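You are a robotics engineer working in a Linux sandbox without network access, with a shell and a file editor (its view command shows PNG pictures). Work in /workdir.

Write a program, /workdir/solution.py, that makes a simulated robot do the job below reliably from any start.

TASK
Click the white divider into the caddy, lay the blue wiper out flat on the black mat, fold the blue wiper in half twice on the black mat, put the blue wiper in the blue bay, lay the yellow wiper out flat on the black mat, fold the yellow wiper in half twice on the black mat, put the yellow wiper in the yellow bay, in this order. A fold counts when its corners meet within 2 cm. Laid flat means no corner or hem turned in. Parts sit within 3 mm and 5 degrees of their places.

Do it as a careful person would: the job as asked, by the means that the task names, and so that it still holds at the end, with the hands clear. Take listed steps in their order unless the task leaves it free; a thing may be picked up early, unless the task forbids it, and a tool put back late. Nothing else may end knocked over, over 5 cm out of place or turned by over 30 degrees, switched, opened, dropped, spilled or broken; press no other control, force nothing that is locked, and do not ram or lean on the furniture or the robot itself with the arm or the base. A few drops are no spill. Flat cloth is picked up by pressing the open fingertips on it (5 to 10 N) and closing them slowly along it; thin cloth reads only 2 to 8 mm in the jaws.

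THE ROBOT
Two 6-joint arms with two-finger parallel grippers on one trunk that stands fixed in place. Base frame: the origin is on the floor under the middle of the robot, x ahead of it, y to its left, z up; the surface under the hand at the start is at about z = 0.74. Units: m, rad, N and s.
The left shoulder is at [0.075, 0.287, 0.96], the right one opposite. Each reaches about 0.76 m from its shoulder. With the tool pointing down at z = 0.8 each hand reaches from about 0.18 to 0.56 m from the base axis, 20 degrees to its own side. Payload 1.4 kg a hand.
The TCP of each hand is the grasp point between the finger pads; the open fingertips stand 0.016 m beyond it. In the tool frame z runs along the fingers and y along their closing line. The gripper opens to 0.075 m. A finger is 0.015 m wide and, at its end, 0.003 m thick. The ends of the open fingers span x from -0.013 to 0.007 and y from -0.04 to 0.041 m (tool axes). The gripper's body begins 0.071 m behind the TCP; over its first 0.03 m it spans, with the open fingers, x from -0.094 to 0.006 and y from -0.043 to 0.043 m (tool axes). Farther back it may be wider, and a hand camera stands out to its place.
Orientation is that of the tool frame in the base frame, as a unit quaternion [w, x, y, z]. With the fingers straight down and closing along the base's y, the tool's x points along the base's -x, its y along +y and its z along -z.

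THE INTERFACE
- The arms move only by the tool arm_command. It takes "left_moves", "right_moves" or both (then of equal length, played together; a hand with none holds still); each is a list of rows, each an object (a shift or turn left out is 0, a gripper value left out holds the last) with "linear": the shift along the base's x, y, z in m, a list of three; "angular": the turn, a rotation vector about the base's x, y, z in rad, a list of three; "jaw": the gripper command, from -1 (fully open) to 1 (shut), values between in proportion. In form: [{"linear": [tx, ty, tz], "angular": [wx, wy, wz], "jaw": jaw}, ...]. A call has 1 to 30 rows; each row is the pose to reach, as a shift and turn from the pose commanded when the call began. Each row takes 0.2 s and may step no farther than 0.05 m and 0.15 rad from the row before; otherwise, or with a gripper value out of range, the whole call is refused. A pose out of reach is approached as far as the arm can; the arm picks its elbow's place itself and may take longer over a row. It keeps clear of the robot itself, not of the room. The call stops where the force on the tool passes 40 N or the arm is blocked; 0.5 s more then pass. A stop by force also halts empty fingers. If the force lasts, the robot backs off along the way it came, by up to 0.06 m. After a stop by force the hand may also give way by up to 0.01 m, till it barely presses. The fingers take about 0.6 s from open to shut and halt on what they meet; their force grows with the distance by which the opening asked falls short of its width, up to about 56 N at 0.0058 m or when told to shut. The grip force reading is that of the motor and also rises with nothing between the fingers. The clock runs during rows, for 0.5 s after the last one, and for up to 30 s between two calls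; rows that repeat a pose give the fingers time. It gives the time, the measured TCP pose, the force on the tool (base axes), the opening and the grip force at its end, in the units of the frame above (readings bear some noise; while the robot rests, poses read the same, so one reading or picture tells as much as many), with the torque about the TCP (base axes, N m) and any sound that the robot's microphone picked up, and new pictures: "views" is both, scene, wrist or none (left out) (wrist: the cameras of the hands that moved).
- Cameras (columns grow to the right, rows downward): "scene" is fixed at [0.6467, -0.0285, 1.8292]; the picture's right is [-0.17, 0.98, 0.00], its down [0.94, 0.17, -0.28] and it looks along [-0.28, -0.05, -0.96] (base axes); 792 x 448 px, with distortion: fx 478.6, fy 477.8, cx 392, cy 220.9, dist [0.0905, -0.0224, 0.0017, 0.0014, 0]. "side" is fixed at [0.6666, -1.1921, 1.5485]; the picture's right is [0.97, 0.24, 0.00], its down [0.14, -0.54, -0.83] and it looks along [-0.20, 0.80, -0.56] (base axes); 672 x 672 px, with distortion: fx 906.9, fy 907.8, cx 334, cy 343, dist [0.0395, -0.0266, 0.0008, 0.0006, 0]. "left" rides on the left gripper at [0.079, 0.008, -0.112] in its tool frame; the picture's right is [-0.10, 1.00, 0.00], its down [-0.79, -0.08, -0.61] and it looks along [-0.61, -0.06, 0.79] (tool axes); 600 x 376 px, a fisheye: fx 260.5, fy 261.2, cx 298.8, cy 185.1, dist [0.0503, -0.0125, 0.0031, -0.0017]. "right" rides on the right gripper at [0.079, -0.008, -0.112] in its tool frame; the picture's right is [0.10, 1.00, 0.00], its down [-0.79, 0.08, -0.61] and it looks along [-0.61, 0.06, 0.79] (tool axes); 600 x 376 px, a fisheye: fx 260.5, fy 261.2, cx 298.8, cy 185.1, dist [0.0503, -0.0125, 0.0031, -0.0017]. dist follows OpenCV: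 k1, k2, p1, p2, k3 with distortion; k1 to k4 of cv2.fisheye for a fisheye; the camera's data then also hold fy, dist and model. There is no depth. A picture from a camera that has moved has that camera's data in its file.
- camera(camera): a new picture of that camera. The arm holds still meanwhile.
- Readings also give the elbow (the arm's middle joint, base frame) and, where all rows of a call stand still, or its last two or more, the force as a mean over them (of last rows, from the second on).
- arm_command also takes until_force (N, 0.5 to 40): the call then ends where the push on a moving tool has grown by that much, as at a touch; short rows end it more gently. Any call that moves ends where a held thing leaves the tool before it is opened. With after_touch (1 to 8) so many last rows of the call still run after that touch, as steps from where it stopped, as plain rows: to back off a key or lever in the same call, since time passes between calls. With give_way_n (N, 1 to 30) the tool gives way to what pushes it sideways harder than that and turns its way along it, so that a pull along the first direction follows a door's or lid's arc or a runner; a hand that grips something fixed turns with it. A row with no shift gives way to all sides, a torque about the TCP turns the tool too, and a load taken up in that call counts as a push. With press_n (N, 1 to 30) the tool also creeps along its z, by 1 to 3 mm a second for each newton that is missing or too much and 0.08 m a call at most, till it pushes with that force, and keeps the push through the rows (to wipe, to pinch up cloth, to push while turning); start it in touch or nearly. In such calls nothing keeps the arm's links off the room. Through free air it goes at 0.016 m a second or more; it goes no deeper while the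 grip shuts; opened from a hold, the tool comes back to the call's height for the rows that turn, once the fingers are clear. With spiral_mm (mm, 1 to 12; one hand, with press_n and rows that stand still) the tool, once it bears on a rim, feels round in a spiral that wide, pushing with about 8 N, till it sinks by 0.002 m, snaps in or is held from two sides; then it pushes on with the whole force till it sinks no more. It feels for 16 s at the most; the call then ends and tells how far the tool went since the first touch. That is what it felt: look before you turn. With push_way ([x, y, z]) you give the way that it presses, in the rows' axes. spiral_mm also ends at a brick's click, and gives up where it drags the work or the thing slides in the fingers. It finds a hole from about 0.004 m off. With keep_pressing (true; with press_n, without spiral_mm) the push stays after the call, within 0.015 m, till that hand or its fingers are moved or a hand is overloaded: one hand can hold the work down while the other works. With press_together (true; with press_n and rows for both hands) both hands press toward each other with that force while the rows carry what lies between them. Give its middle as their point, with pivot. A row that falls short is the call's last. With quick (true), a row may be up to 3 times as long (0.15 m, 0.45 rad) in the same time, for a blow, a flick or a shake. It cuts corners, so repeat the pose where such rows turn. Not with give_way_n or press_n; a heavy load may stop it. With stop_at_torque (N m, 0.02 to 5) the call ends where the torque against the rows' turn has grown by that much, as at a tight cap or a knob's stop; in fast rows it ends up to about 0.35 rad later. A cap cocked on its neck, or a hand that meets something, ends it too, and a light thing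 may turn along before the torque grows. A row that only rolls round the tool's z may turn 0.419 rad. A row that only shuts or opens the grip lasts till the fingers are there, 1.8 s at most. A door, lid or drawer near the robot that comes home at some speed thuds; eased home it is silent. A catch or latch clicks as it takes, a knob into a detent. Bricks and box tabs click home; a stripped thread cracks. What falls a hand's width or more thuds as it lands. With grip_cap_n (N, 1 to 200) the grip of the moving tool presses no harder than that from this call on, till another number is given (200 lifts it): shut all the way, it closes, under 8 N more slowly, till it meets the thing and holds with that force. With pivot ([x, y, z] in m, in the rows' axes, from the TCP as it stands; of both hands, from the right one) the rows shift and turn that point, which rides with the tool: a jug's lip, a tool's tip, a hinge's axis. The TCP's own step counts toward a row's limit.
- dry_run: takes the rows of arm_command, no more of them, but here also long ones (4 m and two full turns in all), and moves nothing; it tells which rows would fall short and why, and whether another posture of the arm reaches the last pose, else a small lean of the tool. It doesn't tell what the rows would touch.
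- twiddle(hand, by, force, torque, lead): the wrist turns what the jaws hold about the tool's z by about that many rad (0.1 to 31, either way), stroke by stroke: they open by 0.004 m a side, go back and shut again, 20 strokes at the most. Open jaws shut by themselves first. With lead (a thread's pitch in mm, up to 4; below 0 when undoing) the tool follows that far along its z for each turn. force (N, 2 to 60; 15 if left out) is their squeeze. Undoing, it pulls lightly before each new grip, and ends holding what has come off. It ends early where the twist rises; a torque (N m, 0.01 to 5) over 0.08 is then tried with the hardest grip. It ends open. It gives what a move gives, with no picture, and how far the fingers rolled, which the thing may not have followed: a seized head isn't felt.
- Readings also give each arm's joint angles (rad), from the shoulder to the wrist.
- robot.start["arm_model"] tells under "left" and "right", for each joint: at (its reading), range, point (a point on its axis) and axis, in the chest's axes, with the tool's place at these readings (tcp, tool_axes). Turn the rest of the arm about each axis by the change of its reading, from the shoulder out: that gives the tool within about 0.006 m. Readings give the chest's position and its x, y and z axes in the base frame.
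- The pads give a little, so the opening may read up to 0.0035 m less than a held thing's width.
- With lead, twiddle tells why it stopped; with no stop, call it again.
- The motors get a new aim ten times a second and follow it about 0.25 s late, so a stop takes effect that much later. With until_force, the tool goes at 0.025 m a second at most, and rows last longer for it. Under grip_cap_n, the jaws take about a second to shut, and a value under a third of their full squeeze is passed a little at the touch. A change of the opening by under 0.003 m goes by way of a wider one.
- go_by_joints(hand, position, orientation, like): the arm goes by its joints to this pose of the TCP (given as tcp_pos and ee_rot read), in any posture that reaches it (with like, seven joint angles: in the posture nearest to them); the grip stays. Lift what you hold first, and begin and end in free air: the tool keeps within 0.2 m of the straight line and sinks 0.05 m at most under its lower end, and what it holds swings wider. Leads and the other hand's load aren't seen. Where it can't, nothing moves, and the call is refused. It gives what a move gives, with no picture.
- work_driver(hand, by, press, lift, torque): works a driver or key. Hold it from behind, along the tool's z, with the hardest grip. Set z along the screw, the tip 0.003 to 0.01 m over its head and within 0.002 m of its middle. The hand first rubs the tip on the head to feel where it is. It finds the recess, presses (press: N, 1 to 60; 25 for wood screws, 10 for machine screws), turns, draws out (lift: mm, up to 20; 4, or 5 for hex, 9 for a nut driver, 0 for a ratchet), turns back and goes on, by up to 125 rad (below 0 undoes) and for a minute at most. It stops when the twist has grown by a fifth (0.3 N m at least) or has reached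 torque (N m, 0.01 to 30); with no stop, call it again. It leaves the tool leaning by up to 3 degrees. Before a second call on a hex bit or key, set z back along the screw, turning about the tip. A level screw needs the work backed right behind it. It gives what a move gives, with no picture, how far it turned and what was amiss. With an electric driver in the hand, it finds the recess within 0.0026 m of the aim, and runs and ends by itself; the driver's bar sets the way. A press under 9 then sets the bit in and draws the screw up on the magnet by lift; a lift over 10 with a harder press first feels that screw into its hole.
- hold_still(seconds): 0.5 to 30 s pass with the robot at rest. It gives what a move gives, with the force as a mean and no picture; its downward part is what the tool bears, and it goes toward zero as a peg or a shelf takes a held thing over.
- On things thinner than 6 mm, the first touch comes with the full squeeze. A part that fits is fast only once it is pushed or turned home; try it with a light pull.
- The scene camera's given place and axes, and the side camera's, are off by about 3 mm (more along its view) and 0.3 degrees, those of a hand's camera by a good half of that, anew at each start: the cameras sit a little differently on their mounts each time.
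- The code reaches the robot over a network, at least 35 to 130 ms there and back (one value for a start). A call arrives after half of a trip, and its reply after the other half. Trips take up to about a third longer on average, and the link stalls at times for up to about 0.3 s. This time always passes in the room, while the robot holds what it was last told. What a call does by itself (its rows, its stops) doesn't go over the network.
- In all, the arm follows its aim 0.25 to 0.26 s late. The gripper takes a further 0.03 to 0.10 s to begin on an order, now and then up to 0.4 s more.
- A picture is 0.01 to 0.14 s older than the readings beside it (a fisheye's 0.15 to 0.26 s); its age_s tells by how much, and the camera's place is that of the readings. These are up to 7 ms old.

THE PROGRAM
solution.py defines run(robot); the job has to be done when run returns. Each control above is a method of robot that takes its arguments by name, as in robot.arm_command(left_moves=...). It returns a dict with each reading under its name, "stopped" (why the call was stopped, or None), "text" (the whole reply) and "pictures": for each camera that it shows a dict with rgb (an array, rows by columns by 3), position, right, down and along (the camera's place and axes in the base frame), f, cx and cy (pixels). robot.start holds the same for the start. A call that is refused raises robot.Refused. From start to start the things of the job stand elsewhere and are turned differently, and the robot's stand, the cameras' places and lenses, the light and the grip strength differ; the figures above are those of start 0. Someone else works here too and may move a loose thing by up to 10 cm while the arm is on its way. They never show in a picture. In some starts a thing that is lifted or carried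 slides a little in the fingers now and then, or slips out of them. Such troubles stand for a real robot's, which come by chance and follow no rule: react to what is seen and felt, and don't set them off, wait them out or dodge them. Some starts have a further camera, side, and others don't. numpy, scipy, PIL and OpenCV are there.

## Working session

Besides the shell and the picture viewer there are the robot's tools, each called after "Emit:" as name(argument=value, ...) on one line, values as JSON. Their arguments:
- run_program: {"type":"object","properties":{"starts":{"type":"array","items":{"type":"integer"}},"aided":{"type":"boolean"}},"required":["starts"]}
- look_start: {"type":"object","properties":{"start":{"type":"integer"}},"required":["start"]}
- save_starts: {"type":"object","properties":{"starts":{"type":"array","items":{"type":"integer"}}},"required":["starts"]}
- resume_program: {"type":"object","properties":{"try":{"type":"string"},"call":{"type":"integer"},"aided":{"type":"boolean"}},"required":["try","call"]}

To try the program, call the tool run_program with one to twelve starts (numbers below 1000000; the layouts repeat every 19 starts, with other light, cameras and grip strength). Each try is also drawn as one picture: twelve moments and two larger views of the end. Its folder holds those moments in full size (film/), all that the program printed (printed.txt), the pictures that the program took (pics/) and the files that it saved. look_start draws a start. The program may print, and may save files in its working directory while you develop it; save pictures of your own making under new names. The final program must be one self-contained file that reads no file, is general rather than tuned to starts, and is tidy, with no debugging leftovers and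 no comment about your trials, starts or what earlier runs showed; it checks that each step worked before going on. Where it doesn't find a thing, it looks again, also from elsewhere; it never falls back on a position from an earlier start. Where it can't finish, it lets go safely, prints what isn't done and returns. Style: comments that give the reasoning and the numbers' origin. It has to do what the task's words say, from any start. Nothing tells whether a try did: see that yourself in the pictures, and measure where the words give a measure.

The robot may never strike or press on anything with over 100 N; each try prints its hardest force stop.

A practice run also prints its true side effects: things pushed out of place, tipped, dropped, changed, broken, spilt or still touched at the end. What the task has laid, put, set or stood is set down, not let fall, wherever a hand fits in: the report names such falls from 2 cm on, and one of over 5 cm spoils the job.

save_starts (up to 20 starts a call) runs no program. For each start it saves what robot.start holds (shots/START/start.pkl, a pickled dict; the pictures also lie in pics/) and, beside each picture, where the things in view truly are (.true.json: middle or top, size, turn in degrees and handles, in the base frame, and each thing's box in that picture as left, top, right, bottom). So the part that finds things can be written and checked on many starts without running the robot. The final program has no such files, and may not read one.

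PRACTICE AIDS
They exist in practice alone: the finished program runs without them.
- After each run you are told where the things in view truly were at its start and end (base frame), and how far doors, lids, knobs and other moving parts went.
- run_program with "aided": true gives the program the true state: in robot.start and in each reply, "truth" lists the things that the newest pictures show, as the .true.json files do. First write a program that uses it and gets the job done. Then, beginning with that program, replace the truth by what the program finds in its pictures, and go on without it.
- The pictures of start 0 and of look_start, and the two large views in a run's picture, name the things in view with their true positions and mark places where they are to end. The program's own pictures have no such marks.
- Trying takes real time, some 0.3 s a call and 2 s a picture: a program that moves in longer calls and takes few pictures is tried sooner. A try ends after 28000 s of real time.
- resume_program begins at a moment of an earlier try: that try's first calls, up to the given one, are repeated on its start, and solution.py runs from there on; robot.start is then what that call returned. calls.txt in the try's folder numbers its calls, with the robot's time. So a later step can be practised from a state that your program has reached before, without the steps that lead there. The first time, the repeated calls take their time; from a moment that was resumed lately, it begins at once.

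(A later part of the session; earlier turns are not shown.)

View /workdir/tmp/a.png

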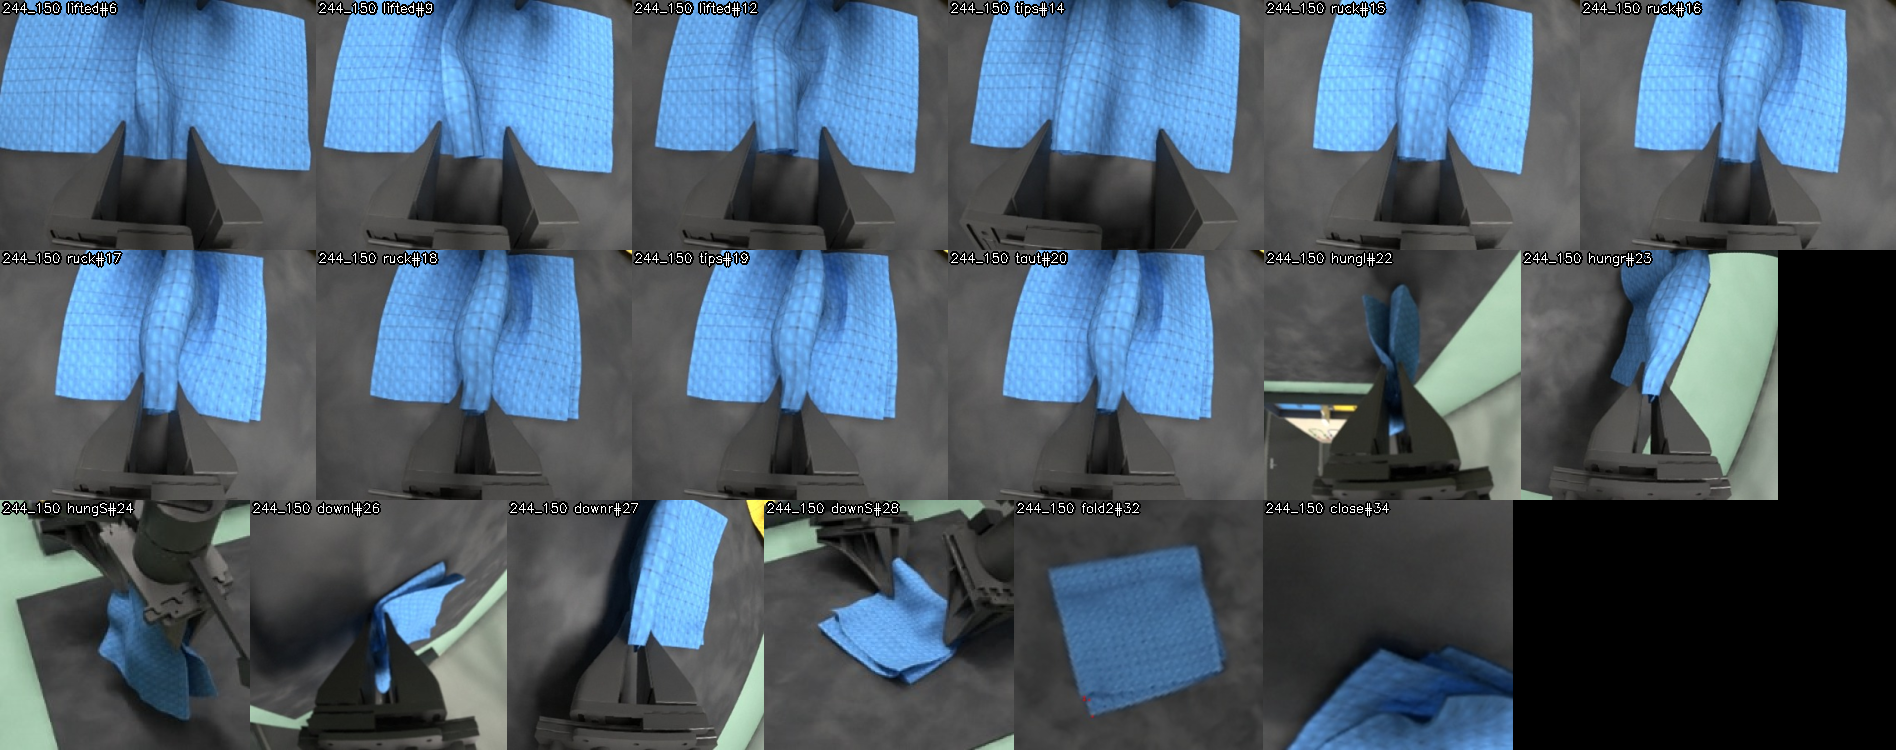

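```bash
cd /workdir; wc -l parts/*; cat parts/80_fold.py; cat parts/85_stow.py
```

```text
  132 parts/10_geometry.py
   98 parts/20_landmarks.py
  336 parts/30_arms.py
  187 parts/40_bench.py
  208 parts/50_divider.py
  145 parts/60_outline.py
  207 parts/70_handling.py
  219 parts/75_flat.py
  171 parts/80_fold.py
  138 parts/85_stow.py
 1841 total
class FirstFold(Handling):
    """Lift the flat wiper by the middles of its side hems: its halves then hang equally long."""

    def run(self):
        quad = Quad(self.see())
        DEBUG("flat", self, quad)
        middles = {"left": quad.corners[2:].mean(0), "right": quad.corners[:2].mean(0)}
        across = heading(middles["left"] - middles["right"])
        self.pinch({name: self.hand[name].pose(
            self.surface(middles[name] - SIDE[name] * MARGIN * toward(across)),
            across - 90 - 90 * SIDE[name], 15) for name in HANDS},
            {name: [(quad.corners[i], quad.outs[i]) for i in ends] for name, ends in zip(HANDS, ((2, 3), (0, 1)))})
        drop = WIPER_SIDE / 2 - 0.01
        crease = self.on_mat(SecondFold.PLACE - [0.02, 0, 0], WIPER_SIDE / 2, WIPER_SIDE)
        crease[0] -= WIPER_SIDE / 4 - 0.01

        def path(*stations):
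            return {name: [self.hand[name].leaning(
                crease + [ahead, SIDE[name] * (WIPER_SIDE / 2 - MARGIN + 0.004), height],
                tool(-90 * SIDE[name], 15)) for ahead, height in stations] for name in HANDS}

        self.arms.rise(HANDS, 0.06, speed=0.08)
        self.carry(path((drop - 0.03, drop + 0.025), (drop + 0.12, drop + 0.02)), speed=0.08, rest=4)
        DEBUG("hung1", self)
        self.carry(path((drop + 0.04, drop - 0.012), (drop - 0.02, drop - 0.04), (0.02, 0.014),
                        (0, 0.007)), speed=0.07)
        self.let_go(HANDS, 0.035)
        self.check()

    def check(self):
        """Corners that miss each other by 2 cm lengthen the strip by that, or widen it by half."""
        quad = Quad(self.see())
        print("TEST fold1", round(self.outline.share, 3), (quad.sides * 1e3).round(), (quad.bluntness * 1e3).round(), round(quad.waviness * 1e3))
        DEBUG("fold1", self, quad)
        across = 2 * (quad.sides[::2].max() - WIPER_SIDE / 2 + PLY)
        need(np.hypot(max(across, 0), quad.sides[1] - WIPER_SIDE) < 0.02 and self.outline.share > 0.45,
             "the corners of the first fold do not meet")


class SecondFold(Handling):
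    """Gather the strip's middle into a ruck, lift it by that, and draw its halves out together.

    So no finger comes near the corners, where a grip would leave a lasting crease.
    """

    PLIES = 2
    # Lying so, the strip is within both hands' reach from its sides, and of their wrists' roll.
    PLACE, ANGLE = np.array([0.44, -0.03, MAT_Z]), 12
    INSET, WIDE, RUCK = 0.017, OPEN - 0.001, 0.036

    def run(self):
        quad = self.line_up()
        drop = self.take(quad)
        self.lay(quad, drop)
        self.check()

    def line_up(self):
        """Turn the strip clockwise to lie ahead, with its open side on the right."""
        wish = np.maximum(self.PLACE, self.bench.mat - [1, 0.04, 1])  # room beside the caddy
        place = self.on_mat(wish, WIPER_SIDE, WIPER_SIDE / 2)
        for _ in range(4):
            quad = Quad(self.see())
            angle = quad.angle + 90 * (quad.sides[1] > quad.sides[0])
            DEBUG("strip", self, quad)
            if abs(angle - self.ANGLE) < 7 and np.all(abs(quad.middle - place) < (0.02, 0.03, 1)):
                return quad
            spots = quad.middle + spun([[0.07, 0.04, 0], [-0.09, -0.04, 0]], angle)
            self.turn(quad.middle, place, spots, self.ANGLE - angle)
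        raise Trouble("the strip cannot be turned")

    def open_corners(self, quad):
        """The far and the near end of the open side, from the right fingertips, in its own axes."""
        cam = self.arms.look("right")
        tip = cam["hand"][0]
        view = TopView(cam, tip - (0.2, 0.11, 0), tip + (0.2, 0.11, 0), MAT_Z + 2 * PLY, 0.0007)
        points = view.points[morph(cloth_mask(view, self.colour), cv2.MORPH_OPEN, 2)]
        need(len(points) > 1000, "the strip is not in view")
        points = spun(points - tip, -quad.angle)
        corners = np.array([points[np.argsort(points @ [end, -1, 0])[-3:]].mean(0) for end in (1, -1)])
        print("TEST corners", (corners[:, :2] * 1e3).round().tolist())
        DEBUG("tips", self, cam, "right")
        return corners

    def centre(self, quad):
        """Step the pressing right fingertips along the strip till they span its middle."""
        for _ in range(3):
            step = self.open_corners(quad)[:, 0].mean() + P["bias"]
            need(abs(step) < 0.025, "it has been moved")
            if abs(step) < 0.0015:
                return
            self.hop(step * toward(quad.angle))

    def hop(self, shift, gap=None):
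        tip, turn = self.arms.commanded["right"]
        self.arms.glide({"right": (tip + 0.014 * UP, turn)}, speed=0.05)
        self.arms.glide({"right": [(tip + shift + z * UP, turn) for z in (0.02, 0.02, 0.008)]}, speed=0.05, gap=gap)
        self.arms.stay(["right"], [None] * 4, press_n=P["F"], views="wrist")

    def take(self, quad):
        """Gives the length that is left free on either side of the right hand's grip."""
        arms, across = self.arms, toward(quad.angle + 90)
        self.touch({"left": (self.surface(quad.corners[2:].mean(0) - self.INSET * across + P["lbias"] * toward(quad.angle)), tool(quad.angle - 90, 31)),
                    "right": (self.surface(quad.corners[:2].mean(0) + self.INSET * across + P["bias"] * toward(quad.angle)), tool(quad.angle - 90, -33))},
                   self.WIDE, P["F"])
        gathered = self.WIDE
        for gap in P["strokes"]:
            self.gather(across, gap)
            DEBUG("lifted", self, quad)
            gathered += self.WIDE - gap
            arms.play({name: [(tip - SIDE[name] * back * P["back"] * across + z * UP, turn, opening) for z, back, opening in
                              ((0.014, 0, gap), (0.02, 0, gap), (0.02, 0, gap), (0.02, 1, 0.05), (0.02, 1, self.WIDE), (0.02, 1, self.WIDE), (0.02, 1, self.WIDE), (0.008, 1, self.WIDE))]
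                       for name, (tip, turn) in arms.commanded.items()})
            arms.stay(HANDS, [None] * 5, press_n=P["F"], views="wrist")
        self.centre(quad)
        self.gather(across, P["ruck"])
        DEBUG("ruck", self, quad)
        for gap in P["steps"]:
            arms.stay(HANDS, [gap] * 2, views="wrist")
            DEBUG("ruck", self, quad)
        if P["light"]:
            arms.rise(HANDS, P["light"], speed=0.04, rest=1)
        arms.stay(HANDS, [*np.linspace(arms.gap("right"), P["hold"], 3)[1:], P["hold"], P["hold"]], views="wrist")
        corners = self.open_corners(quad)
        DEBUG("held", self, quad)
        self.check_grip(HANDS)
        DEBUG("taut", self, quad)
        return np.ptp(corners[:, 0]) / 2 - 0.002

    def gather(self, across, gap):
        rows = {name: [(tip + SIDE[name] * min(k / 2, 1) * P["pull"] * across, turn, opening)
                       for k, opening in enumerate([self.WIDE, *np.linspace(self.WIDE, gap, 7), gap])]
                for name, (tip, turn) in self.arms.commanded.items()}
        self.arms.play(rows, press_n=P["F"], views="wrist")

    def lay(self, quad, drop):
        arms, drops = self.arms, {"left": drop, "right": drop}
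        middle = self.on_mat(at((0.41, quad.middle[1] - 0.01), MAT_Z), WIPER_SIDE / 2 + 0.02, WIPER_SIDE / 2)
        turns = {"left": tool(quad.angle - 90, 33), "right": tool(quad.angle - 85, -28)}

        def pose(name, ahead, height, slope):
            """slope: how far the cloth below the grips has swung from hanging to trailing."""
            along = Rotation.from_euler("y", -slope, degrees=True).apply(-UP) * (0.11 - drops[name])
            place = along + [ahead, SIDE[name] * (quad.sides[1::2].mean() / 2 - self.INSET - P["slack"]), height]
            return self.hand[name].leaning(middle + spun(place, quad.angle),
                                           lean(turns[name], quad.angle + 180, min(slope, P["roll"])))

        def path(*stations):
            return {name: [pose(name, *station) for station in stations] for name in HANDS}

        start = (quad.middle - middle) @ toward(quad.angle)
        self.carry(path((start, 0.08, 0), (start + 0.02, 0.15, 0), (0.175, 0.145, 0)), speed=0.07, rest=4)
        DEBUG("hung2", self)
        self.carry(path((0.11, 0.1, 10), (0.04, 0.075, 25), (-0.03, 0.022, 70), (-0.04, 0.014, 85)), speed=0.07)
        DEBUG("down", self)
        arms.stay(HANDS, [0.022, 0.032, 0.032])
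        arms.glide({name: (tip - turn.apply([0, 0, 0.05]), turn) for name, (tip, turn) in arms.commanded.items()},
                   speed=0.05, gap=0.035)
        arms.move({name: self.hand[name].leaning(arms.where(name)[0] + [0, 0.04 * SIDE[name], 0.06],
                                                 tool(-60, 10)) for name in HANDS})

    def check(self):
        quad = Quad(self.see())
        DEBUG("fold2", self, quad)
        need(quad.sides.max() < P["most"] and self.outline.share > 0.2, "the corners of the second fold do not meet")


P = dict(F=4, strokes=(), steps=(), back=0.002, light=0.012, hold=0.0, off=0.032, tipbite=0.046, skew=-1, lbias=0.0, bias=0.001, spring=0.012, sroll=0,
         arc=((-0.11, 0.06), (-0.03, 0.06), (0.03, 0.04), (0.065, 0.018)), up=0.075, inward=0.0, pull=0.006, roll=30, hover=0.003, ruck=0.022, lwide=0.074, slack=0.0,
         most=0.158, tries=5, shear=0.001, sbite=0.031, aside=0.0, towz=0.03, over=0.06, end=0.065, rounds=40)




class ShakeOut(Handling):
    """Undo a poor fold: hung from a corner of its top ply, the wiper falls open."""

    def run(self):
        hand, drop = self.hand["right"], WIPER_SIDE * 2 ** 0.5 - 0.05
        quad = Quad(self.see())
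        corner = quad.corners[1]  # after either fold, the far right one is the cloth's own
        spot = corner + 0.05 * unit(quad.middle - corner)
        self.pinch({"right": hand.pose(self.surface(spot) + PLY * UP, hand.bearing(spot), 10)})
        self.trail("right", drop)


class Stow(Handling):
    """Tow the folded wiper by its second crease over the caddy's wall: so it cannot fall open."""

    PLIES = 4
    HOLD = 0.0  # this opening holds the crease with about 5 N and does not shift its plies

    def __init__(self, work, colour):
        super().__init__(work, colour)
        self.crease = 180  # the heading in which the second crease lies from the wiper's middle
        self.bay = self.way = None

    def run(self):
        bench = self.bench
        bench.empty_bays.remove(self.colour)
        for _ in range(P.get("stows",10)):
            cam = self.work.overview()
            bench.find_caddy(cam)
            self.bay, self.way = bench.bay(self.colour), wrap(bench.caddy_angle, 180) - 90
            self.outline, overhang = Outline.find(cam, bench, self.colour), self.overhang(cam)
            DEBUG("stow", self, cam, overhang)
            if not overhang and not self.outline:
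                return
            try:
                if overhang:
                    self.free(overhang)
                elif self.line_up(Quad(self.outline)):
                    self.tow(Quad(self.outline))
            except Trouble as trouble:
                print(f"Putting the {self.colour} wiper away: {trouble}; trying again.")
                self.put_down()
        raise Trouble("it is not inside its bay")

    def overhang(self, cam):
        """How far the cloth reaches back over the wall that it is towed across; 0 if it is off it."""
        view = TopView(cam, self.bay - 0.25, self.bay + 0.25, CADDY_RIM_Z, 0.002)
        points = view.points[morph(cloth_mask(view, self.colour), cv2.MORPH_OPEN, 2)]
        back = (self.bay - points) @ toward(self.way) - CADDY_SIZE[1] / 2
        return back.max() if np.sum((back > 0.004) & (back < 0.01)) > 5 else 0

    def free(self, overhang):
        """Slide cloth that lies across the wall off it, to the side on which most of it lies."""
        wall, inside = -CADDY_SIZE[1] / 2, WIPER_SIDE / 2 - overhang
        stroke = (wall + inside - 0.04, 0.05) if inside > 0.06 else (wall - overhang + 0.02, -0.26)
        self.outline = None
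        self.slide({"right": self.along("right", self.bay + np.outer(stroke, toward(self.way)))})

    def line_up(self, quad):
        """Whether it lies before its bay with the crease ahead. If not, it is slid there."""
        self.crease += wrap(quad.angle - self.crease, 90)
        self.crease = self.way + wrap(self.crease - self.way)
        way = toward(self.way)
        place = self.bay - way * max((self.bay[1] + 0.05) / way[1], 0.3)
        place[0] = np.clip(place[0], 0.33, 0.5)  # as far as both hands can bring it
        angle = wrap(heading(self.bay - 0.1 * way - place) - self.crease)
        print("TEST stage", round(angle), quad.middle - place)
        if abs(angle) < 15 and norm(quad.middle - place) < 0.04:
            return True
        spots = quad.middle + np.outer([0.065, -0.065], toward(90 - angle / 2))
        self.turn(quad.middle, place, spots, angle)
        self.crease += angle
        return False

    def tow(self, quad):
        hand, way = self.hand["right"], toward(self.way)
        edge = quad.corners[np.argsort(quad.corners @ toward(self.crease))[2:]].mean(0)
        pin = self.surface(edge - P["sbite"] * toward(self.crease) + P["aside"] * toward(self.crease - 90))
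        bay = self.bay + P["aside"] * toward(self.way - 90)
        # It swings round behind the hand like a trailer, on a curve that leaves along the
        # crease's heading and ends square to the wall.
        gate = bay - 0.15 * way
        reach = norm(gate - pin) / 3
        knots = np.array([pin, pin + reach * toward(self.crease), gate - reach * way, gate])
        poses = [(at(np.array([(1 - t) ** 3, 3 * t * (1 - t) ** 2, 3 * t * t * (1 - t), t ** 3]) @ knots,
                     MAT_Z + P["towz"]), mix(self.crease, self.way, min(1.3 * t, 1)) + 90) for t in np.linspace(0, 1, 8)]
        # Lifted by the time it gets to the wall, the crease goes on nearly to the far wall.
        poses += [(at(bay + ahead * way, CADDY_FLOOR_Z + height), self.way + 90) for ahead, height in P["arc"]]
        tilt = max(need(hand.least_tilt(*pose), "the bay is out of reach") for pose in poses)
        print("TEST tow tilt", tilt)
        self.scoop({"right": Scoop(pin - 3 * PLY * UP, self.crease, poses[0][1], tilt, P["sbite"])}, self.HOLD)
        poses = [(place, lean(tool(yaw, tilt), yaw - 90, P["sroll"] * (i < len(poses) - 1))) for i, (place, yaw) in enumerate(poses)]
        self.carry({"right": poses[:9]}, speed=0.06, views="wrist")
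        self.crease = self.way
        self.arms.look("right")
        DEBUG("wall", self)
        self.carry({"right": poses[9:]}, speed=0.06, rest=2)
        DEBUG("in", self)
        self.let_go(["right"], 0.03)


def fold_neatly(work, colour):
    for _ in range(P.get("tries", 5)):
        LayFlat(work, colour).run()
        try:
            FirstFold(work, colour).run()
            return SecondFold(work, colour).run()
        except Trouble as trouble:
            print(f"Folding the {colour} wiper: {trouble}; starting over.")
        shake = ShakeOut(work, colour)
        for _ in range(3):
            shake.put_down()
            try:
                shake.run()
                break
            except Trouble as trouble:
                print(f"Unfolding the {colour} wiper: {trouble}.")
    raise Trouble("its corners do not meet")


def run(robot):
    steps = [("click the divider in", lambda: DividerStep(work).run())]
    for colour in BAYS:
        steps += [(f"lay out and fold the {colour} wiper", lambda c=colour: fold_neatly(work, c)),
                  (f"put the {colour} wiper in its bay", lambda c=colour: Stow(work, c).run())]
    work = None
    try:
        work = Workplace(robot)
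        while steps:
            steps[0][1]()
            print("Done:", steps.pop(0)[0])
    except (Trouble, robot.Refused) as trouble:
        print(f"Giving up: {trouble}. Not done: {'; '.join(name for name, _ in steps)}.")
        if work:
            Handling(work, None).put_down()
            work.park()
```

```bash
cd /workdir; cat dev.py; cat build.py; cat solution.py
```

```text
"""Development layer: loads the parts, logs to log.txt, keeps the truth."""
import glob, time, os, re, builtins, pickle, traceback
for _f in sorted(glob.glob('/workdir/parts/*.py')): exec(compile(open(_f).read(),_f,'exec'))
A=np.array
np.set_printoptions(suppress=True,linewidth=200,precision=4)
_log=None
def print(*a):
    global _log
    if _log is None: _log=open('log.txt','w')
    builtins.print(*a,file=_log,flush=True)
TRUTH={}
class Spy:
    def __init__(s,robot): s.r=robot; s.start=robot.start; s.Refused=robot.Refused; s.n=0; s.t=robot.start.get('t',0); s.keep(robot.start)
    def keep(s,r):
        for x in r.get('truth',[]): TRUTH[x['name']]=x
    def __getattr__(s,name):
        def f(**kw):
            t0=time.time(); r=getattr(s.r,name)(**kw); s.n+=1; s.keep(r)
            if name=='arm_command':
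                who='/'.join(x.name for x in traceback.extract_stack()[:-1] if x.name not in('play','g','<module>','_run_code','_run_module_as_main','run','move'))[-26:]
                o=''
                for h in HANDS:
                    if h+'_moves' in kw: o+=' | %s %s F%s gap %.1f g%.0f'%(h[0],r[h+'_tcp_pos'],r.get(h+'_mean force',r[h+'_force']),r[h+'_finger_gap']*1e3,r[h+'_grasp_force'])
                print('#%d %s t%.0f(+%.1f)'%(s.n,who,r['t'],r['t']-s.t)+o); s.t=r['t']
                for l in r['text'].split('\n'):
                    if not l.startswith(('t:','left_','right_','chest','left joints','right joints','stops so far')): print('      >>',l[:170])
            return r
        return f
_learn=Hand.learn
def learn(s,tip,turn,e,sp):
    g=s.error(tip,turn); _learn(s,tip,turn,e,sp); n=s.error(tip,turn)
    print('   look',s.name[0],np.degrees(n[:3]).round(1),(n[3:]*1e3).round(1),'change',np.degrees(n[:3]-g[:3]).round(1),((n-g)[3:]*1e3).round(1),'sd %.1f'%(np.sqrt(np.diag(sp)[3:].max())*1e3))
Hand.learn=learn
def guard(f):
    def g(robot):
        try: f(Spy(robot))
        except Exception: print(traceback.format_exc()); builtins.print('EXC')
    return g
def seed(): return int(re.search(r'start(\d+)',os.getcwd()).group(1))
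def own(name): return A(TRUTH[name+' wiper']['own_corners'])
def show(n):
    t=TRUTH.get(n+' wiper')
    if t: print('   TRUTH',n,t['own_corners'],t['lies_open'],t['top_z'])
_n=[0]
def save(im,label=''):
    im=np.ascontiguousarray(np.clip(im,0,255).astype(np.uint8)); cv2.putText(im,label,(4,im.shape[0]-6),0,0.45,(255,255,255),1)
    _n[0]+=1; cv2.imwrite('s%03d.png'%_n[0],im[:,:,::-1]); print('SNAP',_n[0],label)
import json
def d_mask(f,name):
    v=(f[...,2]-f[...,0])/(f[...,2]+f[...,0]+20); return v>0.25 if name=='blue' else v<-0.38
def runno(): return int(re.search(r'(\d+)_start',os.getcwd()).group(1))
def must(ok):
    if not ok: raise Trouble('short')
def fix_start(robot):
    if 'arm_model' not in robot.start: robot.start['arm_model']=pickle.load(open('/workdir/shots/%d/start.pkl'%(seed()%19),'rb'))['arm_model']
def spread(C): return max(norm(A(p)-q) for p in C for q in C)*1e3
HOOK={}
def DEBUG(what,s,*a):
    if what in HOOK: HOOK[what](s,*a)
LAST=[None]; _ov=Workplace.overview
def ov(s): LAST[0]=_ov(s); return LAST[0]
Workplace.overview=ov
def rec(s,label,im=None,**kw):
    t=TRUTH.get('%s wiper'%s.colour); _n[0]+=1; d=dict(i=_n[0],l=label,col=s.colour,call=s.arms.robot.n,t=s.arms.reply['t'],gap=[s.arms.gap(h) for h in HANDS],sq=[s.arms.squeeze(h) for h in HANDS],**kw)
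    if t: d.update(C=A(t['own_corners'])+s.bench.mat-TRUTH['black mat']['top'],open=t['lies_open'],top=t['top_z'])
    if im is not None: d['im']='p%03d.jpg'%_n[0]; cv2.imwrite(d['im'],np.clip(im,0,255).astype(np.uint8)[...,::-1],[1,92])
    with open('rec.jsonl','a') as f: f.write(json.dumps(d,default=lambda x:np.round(x,4).tolist())+'\n')
    print('REC',_n[0],label)
def keep(s,c,label):
    pickle.dump((dict(c,rgb=np.clip(c['rgb'],0,255).astype(np.uint8)),dict(TRUTH),s.bench.__dict__),open('k%03d_%s_%s.pkl'%(_n[0],s.colour,label),'wb'))
def top(s,m=None,r=0.25,px=300):
    m=s.bench.mat+[0,0.03+0.15*(s.outline is not None and s.outline.middle[1]>s.bench.mat[1]+0.2),0] if m is None else m
    v=TopView(LAST[0],m-r,m+r,0.746,2*r/px); im=np.clip(v.rgb,0,255).astype(np.uint8)
    if s.colour+' wiper' in TRUTH:
        for p in own(s.colour)+s.bench.mat-TRUTH['black mat']['top']: cv2.circle(im,tuple(np.round(v.cell(p)).astype(int)),1,(255,0,0),-1)
    return im
_see=Handling.see
def see(s):
    o=_see(s)
    if isinstance(s,(LayFlat,ShakeOut)): q=Quad(o); rec(s,'see',top(s),share=o.share,sides=q.sides,blunt=q.bluntness,wav=q.waviness,Q=q.corners); keep(s,LAST[0],'see')
    return o
Handling.see=see
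def quadrec(l,r): return lambda s,q:(rec(s,l,top(s,q.middle,r),share=s.outline.share,sides=q.sides,blunt=q.bluntness,wav=q.waviness,Q=q.corners,angle=q.angle),keep(s,LAST[0],l))
def wrist(l,h='right',crop=np.s_[20:320,130:470]): return lambda s,*a:rec(s,l,s.arms.picture(h)['rgb'][crop]*1.3,tip=s.arms.where(h)[0])
def closeup(s,q):
    quadrec('fold2',0.12)(s,q); a=s.arms; k=q.corners[0]; yaw=q.angle+45
    a.travel({'right':s.hand['right'].pose(at(k+toward(yaw)*0.06,MAT_Z+0.035),yaw,30)},gap=OPEN,views='wrist'); c=a.look('right'); x,y=np.clip(project(c,k),70,[530,300]).astype(int)
    rec(s,'close',cv2.resize(c['rgb'][y-70:y+70,x-70:x+70]*1.3,None,fx=2,fy=2),Q=q.corners); keep(s,c,'close')
def tips(s,c,h): rec(s,'tips_'+h[0],c['rgb'][40:300,120:480]*1.3,tip=c['hand'][0]); h=='right' and keep(s,c,'tips')
_pp={}
def _scooped(s,G):
    for h in G:
        if s.arms.gap(h)<0.0008 or isinstance(s,Stow): rec(s,'scoop_'+h[0],s.arms.picture(h)['rgb'][40:260,190:410]*1.3)
HOOK.update(flat=quadrec('flat',0.19),fold1=quadrec('fold1',0.17),strip=quadrec('strip',0.17),fold2=closeup,tips=tips,ruck=wrist('ruck'),held=lambda s,q:rec(s,'held'),hung2=wrist('hung2'),scooped=_scooped,
    wall=wrist('wall'),stow=lambda s,c,oh:rec(s,'stow',top(s,s.bay+[0,0.15,0],0.28),oh=oh,bay=s.bay))
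HOOK['in']=wrist('in')
whole=run
def watch(s,l,target=None):
    """picture from the right hand (and truth)"""
    c=s.arms.picture('right'); im=c['rgb']
    if target is not None:
        x,y=np.clip(project(c,target),110,[490,266]).astype(int); im=im[y-110:y+110,x-110:x+110]
    rec(s,l,im); res(s,l)
def res(s,l):
    C=own(s.colour)[s.order]; C=spun(C-at(C[0],0.743),-getattr(s,'ang',0)); print('RES %-8s'%l,' | '.join('%4d %4d %3d'%tuple(c) for c in C*1e3),'= %.0f top %.0f open %.2f'%(spread(C),TRUTH[s.colour+' wiper']['top_z']*1e3-743,TRUTH[s.colour+' wiper']['lies_open']))
def order(s):
    C=own(s.colour); i=np.argsort(-C[:,0]); f,n=i[:2],i[2:]; s.order=[*f[np.argsort(-C[f,2])],*n[np.argsort(C[n,2])]]

def stage(l,h='right'): return lambda s,*a:(rec(s,l,s.arms.picture(h)['rgb'][0:300,130:470]),hasattr(s,'order') and res(s,l))
def free(s,cam,h,c):
    x,y=np.clip(project(cam,c),80,[520,296]).astype(int); im=cam['rgb'].copy(); cv2.circle(im,tuple(project(cam,c).round().astype(int)),1,(255,0,0),-1); rec(s,'free_'+h[0],im[y-80:y+80,x-80:x+80],corner=c); keep(s,cam,'free_'+h[0])
    if h=='right' and hasattr(s,'order'): res(s,'free'); print('RES   seen',((c-own(s.colour)[s.order[0]]-s.bench.mat+TRUTH['black mat']['top'])*1e3).round())
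def fold2_bed(robot,**kw):
    fix_start(robot); s=SecondFold(Workplace(robot),kw.pop('col','yellow' if seed()==63 else 'blue')); P.update(kw)
    q=Quad(_see(s)); order(s); res(s,'strip')
    HOOK.update({l:stage(l) for l in('pressed','held','hung','down','open')},free=free)
    s.take(q); s.lay(q); _see(s); rec(s,'end',top(s,s.outline.middle,0.12)); res(s,'end'); return s
dev_see=_see
def nearest(s,c):
    C=own(s.colour)+s.bench.mat-TRUTH['black mat']['top']; return C[norm(C-c,axis=1).argmin()]
def mark(s,cam,h,M,offs):
  for (c,_),off in zip(M,offs):
    if s.colour+' wiper' in TRUTH: t=nearest(s,c+off); print('MARK',h[0],type(s).__name__,((c-t)[:2]*1e3).round(),((c+off-t)[:2]*1e3).round())
    if not isinstance(s,LayFlat): free(s,cam,h,c+off,'mark_')
def free(s,cam,h,c,l='free_'):
    x,y=np.clip(project(cam,c),60,[540,316]).astype(int); im=cam['rgb']*1.3; cv2.circle(im,tuple(project(cam,c).round().astype(int)),1,(255,0,0),-1); rec(s,l+h[0]+str(s.PLIES),im[y-60:y+60,x-60:x+60],corner=c); keep(s,cam,l+h[0]+str(s.PLIES))
def both(l):
    def f(s,*a):
        if isinstance(s,Fold):
            for h in HANDS[s.PLIES-1:]: rec(s,l+'_'+h[0]+str(s.PLIES),s.arms.picture(h)['rgb'][30:270,180:420]*1.3,tip=s.arms.where(h)[0])
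    return f
HOOK.update(mark=mark,free=free,held=both('held'),down=both('down'),open=both('open'))
def stow_bed(robot,col='blue',**kw):
    fix_start(robot); P.update(kw); s=Stow(Workplace(robot),col)
    if col=='yellow': s.bench.empty_bays.remove('blue')
    s.run()
    for r in map(json.loads,open('rec.jsonl')):
        C=A(r['C']); C=spun(C-at(C[0],0.743),0 if r['l'].startswith('scoop') or r['i']==1 else 90); print('RES %-8s'%r['l'],' | '.join('%4d %4d %3d'%tuple(c) for c in C*1e3),'= %.0f top %.0f'%(spread(C),r['top']*1e3-743))
def closeup(s,q):
    quadrec('fold2',0.12)(s,q); a=s.arms; k=q.corners[1]
    a.travel({'right':s.hand['right'].pose(at(k+spun([-0.03,0.05,0],q.angle),MAT_Z+0.04),q.angle+100,25)},gap=OPEN,views='wrist'); c=a.look('right'); x,y=np.clip(project(c,k),70,[530,300]).astype(int)
    rec(s,'close',cv2.resize(c['rgb'][y-70:y+70,x-70:x+70]*1.3,None,fx=2,fy=2),Q=q.corners); keep(s,c,'close')
def _down(s):
    c=s.arms.look('right'); rec(s,'down',c['rgb'][20:320,100:500]*1.3,tip=c['hand'][0],ltip=s.arms.where('left')[0]); keep(s,c,'down')
HOOK.update(fold2=closeup,held=lambda s,q:rec(s,'held',ltip=s.arms.where('left')[0]),ruck=lambda s,q:rec(s,'ruck'),down=_down,crease=lambda s,q:s.around_tips('left',q))
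def lab(robot,variants,**kw):
    """both wipers, no divider; the variant goes by start and colour"""
    P.update(most=0.2,tries=1,rounds=12,stows=4); P.update(kw); base=dict(P); w=Workplace(robot); DividerStep(w).run()
    for k,col in enumerate(BAYS):
        i=(seed()+k*(1+seed()//len(variants)%max(len(variants)-1,1)))%len(variants); P.update(base); P.update(variants[i]); print('VARIANT',col,i)
        try: fold_neatly(w,col); Stow(w,col).run(); print('Done:',col)
        except Trouble as t: print('Giving up:',t); return
def snap(s,name,*objs):
    a=s.arms; pickle.dump((s.bench.__dict__,{h:(a.hand[h].sightings,a.hand[h].weights) for h in HANDS},a.commanded,a.tint,a.grey_patch,{k:v for k,v in s.__dict__.items() if k in('order','ang','colour','outline','other')},objs),open('/workdir/tmp/state_%s.pkl'%name,'wb')); print('RES snap',name,a.robot.n)
def restore(robot,name,cls):
    fix_start(robot); b,H,c,t,g,d,objs=pickle.load(open('/workdir/tmp/state_%s.pkl'%name,'rb')); w=Workplace.__new__(Workplace); a=w.arms=Arms(robot); w.bench=Bench.__new__(Bench); w.bench.__dict__=b
    for h in HANDS: a.hand[h].sightings,a.hand[h].weights=H[h]
    a.commanded,a.tint,a.grey_patch,a.landmarks=c,t,g,w.bench.landmarks; s=cls(w,d['colour']); s.__dict__.update(d); return (s,*objs)
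def gee(s,l,h='right'):
    c=s.arms.picture(h); rec(s,l,c['rgb'][60:300,150:450]*1.3); C=spun(own(s.colour)[s.order],-s.ang)*1e3; t=spun(s.arms.where(h)[0]-s.bench.mat+TRUTH['black mat']['top'],-s.ang)*1e3
    print('RES %-8s gap %4.1f F %4.1f z %4.1f | m far %3.0f near %3.0f | len %3.0f e %3.0f | lat %3.0f %3.0f %3.0f top %.0f'%(l,s.arms.gap(h)*1e3,s.arms.push(h),t[2]-743,C[1,0]-C[0,0],C[2,0]-C[3,0],C[0,0]-C[2,0],2*(t[0]-C[:,0].mean()),*(C[1:,1]-C[0,1]),TRUTH[s.colour+' wiper']['top_z']*1e3-743))
def to_hover(s,q,up=0.055,tilt=-35,inset=0.02):
    a=s.arms; across=toward(q.angle+90); held,left=a.where('left')[0],tool(q.angle-90,LOW_TILT)
    s.carry({'left':(held+up*UP,left)},speed=0.06); right=tool(q.angle-90,tilt)
    a.travel({'right':(at(q.corners[:2].mean(0)+0.01*across,MAT_Z+0.055),right)},gap=0.074,views='wrist')
    tip,pts=s.around_tips('right',q); mid=(pts[:,0].min()+pts[:,0].max())/2
    hem=max(pts[np.abs(pts[:,0]-mid-side*0.047)<0.003,1].min(initial=0.04) for side in(1,-1))
    spot=at(tip+spun([mid,hem+inset,0],q.angle),MAT_Z+0.012)
    a.move({'right':[(spot+h*UP,right) for h in(0.03,0)]},speed=0.05,views='wrist'); a.look('right'); gee(s,'hover'); return spot,right
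def _taut(s,q):
    for h in HANDS: c=s.arms.look(h); rec(s,'taut_'+h[0],c['rgb'][20:320,60:540]*1.3,tip=c['hand'][0]); keep(s,c,'taut'+h[0])
HOOK.update(taut=_taut,crease=lambda s,q:rec(s,'crease'))
def peek(s,h,k,l,yaw=None,H=0.03,r=50):
    a=s.arms; hand=s.hand[h]; yaw=hand.bearing(k) if yaw is None else yaw
    a.travel({h:hand.pose(at(k+toward(yaw)*0.025,MAT_Z+H),yaw,25)},gap=OPEN,views='wrist'); return spot_pic(s,h,k,l,r)
def spot_pic(s,h,k,l,r=50):
    c=s.arms.look(h); x,y=np.clip(project(c,k),r,[600-r,376-r]).astype(int); rec(s,l,cv2.resize(c['rgb'][y-r:y+r,x-r:x+r]*1.4,None,fx=3,fy=3,interpolation=cv2.INTER_CUBIC))
    t=nearest(s,k); print('RES %-8s corner'%l,(spun(t-at(k,0.743),-getattr(s,'ang',0))*1e3).round(),'tip',(spun(s.arms.where(h)[0]-at(k,0.743),-getattr(s,'ang',0))*1e3).round(),'F %.1f gap %.1f'%(s.arms.push(h),s.arms.gap(h)*1e3)); return c
def ply(s,l):
    C=spun(own(s.colour)[s.order],-s.ang)*1e3; t=[spun(s.arms.where(h)[0]-s.bench.mat+TRUTH['black mat']['top'],-s.ang)*1e3 for h in HANDS]
    print('RES %-7s gap %2.0f z %2.0f | m %3.0f %3.0f | len %3.0f eL %3.0f eR %3.0f | lat %3.0f %3.0f %3.0f top %.0f span %.0f inset %.0f'%(l,s.arms.gap('right')*1e3,t[1][2]-743,C[0,0]-C[1,0],C[2,0]-C[3,0],C[0,0]-C[3,0],*(2*(x[0]-C[:,0].mean()) for x in t),*(C[1:,1]-C[0,1]),TRUTH[s.colour+' wiper']['top_z']*1e3-743,t[0][1]-t[1][1],t[1][1]-C[:,1].mean()))
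def fold2_bed(robot,col='blue',src=223,**kw):
    import an
    fix_start(robot); s=SecondFold(Workplace(robot),col); P.update(kw); q=Quad(_see(s)); s.ang=q.angle
    if col=='yellow': s.bench.empty_bays.remove('blue')
    s.order=[a for a in an.attempts('/workdir/runs/%03d_start%d'%(src,seed())) if a['col']==col][0]['O']; ply(s,'strip')
    def hook(l):
        old=HOOK.get(l); HOOK[l]=lambda s,*a:((wrist(l)(s) if l in('ruck','lifted','tent') else old(s,*a)),ply(s,l))
    for l in('tips','ruck','lifted','tent'): hook(l)
    s.lay(q,s.take(q)); q2=Quad(_see(s)); closeup(s,q2)
    C=spun(own(col)[s.order],-s.ang)*1e3; C-=C[0]; print('RES end',C[1:,0].round(),C[1:,1].round(),'= %.0f top %.0f'%(spread(C/1e3),TRUTH[col+' wiper']['top_z']*1e3-743)); return s
def bed(robot,col='blue',src=223,**kw):
    import an
    fix_start(robot); s=SecondFold(Workplace(robot),col); P.update(kw); q=Quad(_see(s)); s.ang=q.angle
    if col=='yellow': s.bench.empty_bays.remove('blue')
    s.order=[a for a in an.attempts('/workdir/runs/%03d_start%d'%(src,seed())) if a['col']==col][0]['O']; ply(s,'strip'); return s,q
def finish(s):
    q2=Quad(_see(s)); closeup(s,q2); C=spun(own(s.colour)[s.order],-s.ang)*1e3; C-=C[0]; print('RES end',C[1:,0].round(),C[1:,1].round(),'= %.0f top %.0f'%(spread(C/1e3),TRUTH[s.colour+' wiper']['top_z']*1e3-743),(q2.sides*1e3).round())
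def side(s,l):
    for h in HANDS: rec(s,l+h[0],s.arms.picture(h)['rgb'][0:330,130:470]*1.3)
    if 'side' in s.arms.robot.r.start.get('cams',['side']):
        try: c=s.arms.picture('side'); x,y=np.clip(project(c,s.arms.where('right')[0]-0.04*UP),90,580).astype(int); rec(s,l+'S',c['rgb'][y-90:y+90,x-90:x+90]*1.3)
        except Exception: pass
    C=spun(own(s.colour)[s.order],-s.ang)*1e3; print('RES %-7s'%l,(C[1:]-C[0]).T.round().tolist(),'z',round(C[0,2]-743))
def rel(s,l):
    C=spun(own(s.colour)[s.order]-at(s.bench.mat,0.743),-s.ang)*1e3; o=C[0].round(); C-=C[0]; print('RES %-8s'%l,o,C[1:,0].round(),C[1:,1].round(),'= %.0f top %.0f'%(spread(C/1e3),TRUTH[s.colour+' wiper']['top_z']*1e3-743))
HOOK.update(ruck=lambda s,q:rec(s,'ruck',s.arms.picture('right')['rgb'][0:300,130:470]*1.3,tip=s.arms.where('right')[0],ltip=s.arms.where('left')[0]),
    taut=lambda s,q:[rec(s,'taut_'+h[0],tip=s.arms.where(h)[0]) for h in HANDS])
HOOK.pop('down')
def _pinch(l):
    def f(s,poses):
        if isinstance(s,FirstFold):
            for h in HANDS: c=s.arms.look(h); rec(s,l+'_'+h[0],c['rgb'][40:300,120:480]*1.3,tip=c['hand'][0]); l=='pinching' and keep(s,c,l+h[0])
    return f
def closeup(s,q):
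    quadrec('fold2',0.12)(s,q); a=s.arms; k=q.corners[1]
    a.travel({'right':s.hand['right'].leaning(at(k+spun([0.025,0.055,0],q.angle),MAT_Z+0.035),tool(q.angle+100,38))},gap=OPEN,views='wrist'); c=a.look('right'); x,y=np.clip(project(c,k),70,[530,300]).astype(int)
    rec(s,'close',cv2.resize(c['rgb'][y-70:y+70,x-70:x+70]*1.3,None,fx=2,fy=2),Q=q.corners); keep(s,c,'close')
HOOK.update(pinching=_pinch('pinching'),fold2=closeup)
def fold2_bed(robot,col='blue',src=242,**kw):
    s,q=bed(robot,col,src,**kw)
    HOOK.update({l:(lambda s,*a,l=l:(wrist(l,crop=np.s_[0:300,110:490])(s),ply(s,l))) for l in('ruck','lifted','taut')},tips=lambda s,c,h:(rec(s,'tips',c['rgb'][0:300,110:490]*1.3),ply(s,'tips')),
        hung2=lambda s:side(s,'hung'),down=lambda s:side(s,'down'))
    s.lay(q,s.take(q)); finish(s); return s
"""Concatenate the parts into a self-contained solution.py."""
import glob,re,sys
s=''.join(open(f).read() for f in sorted(glob.glob('/workdir/parts/*.py')))
s=''.join(l for l in s.splitlines(True) if not re.match(r'\s*(print\("TEST|DEBUG\()',l))
s=re.sub(r'\n{4,}','\n\n\n',s).rstrip()+'\n'
open('/workdir/solution.py','w').write(s); compile(s,'s','exec'); print(len(s.splitlines()),'lines; long:',sum(len(l)>100 for l in s.splitlines()))
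import sys; sys.path.insert(0,'/workdir')
from dev import *
@guard
def run(robot):
    fold2_bed(robot,strokes=(0.044,0.044,0.044),ruck=0.03,steps=(0.022,0.015,0.009),light=0,pull=0.003,back=0.003,bias=0.002)
```

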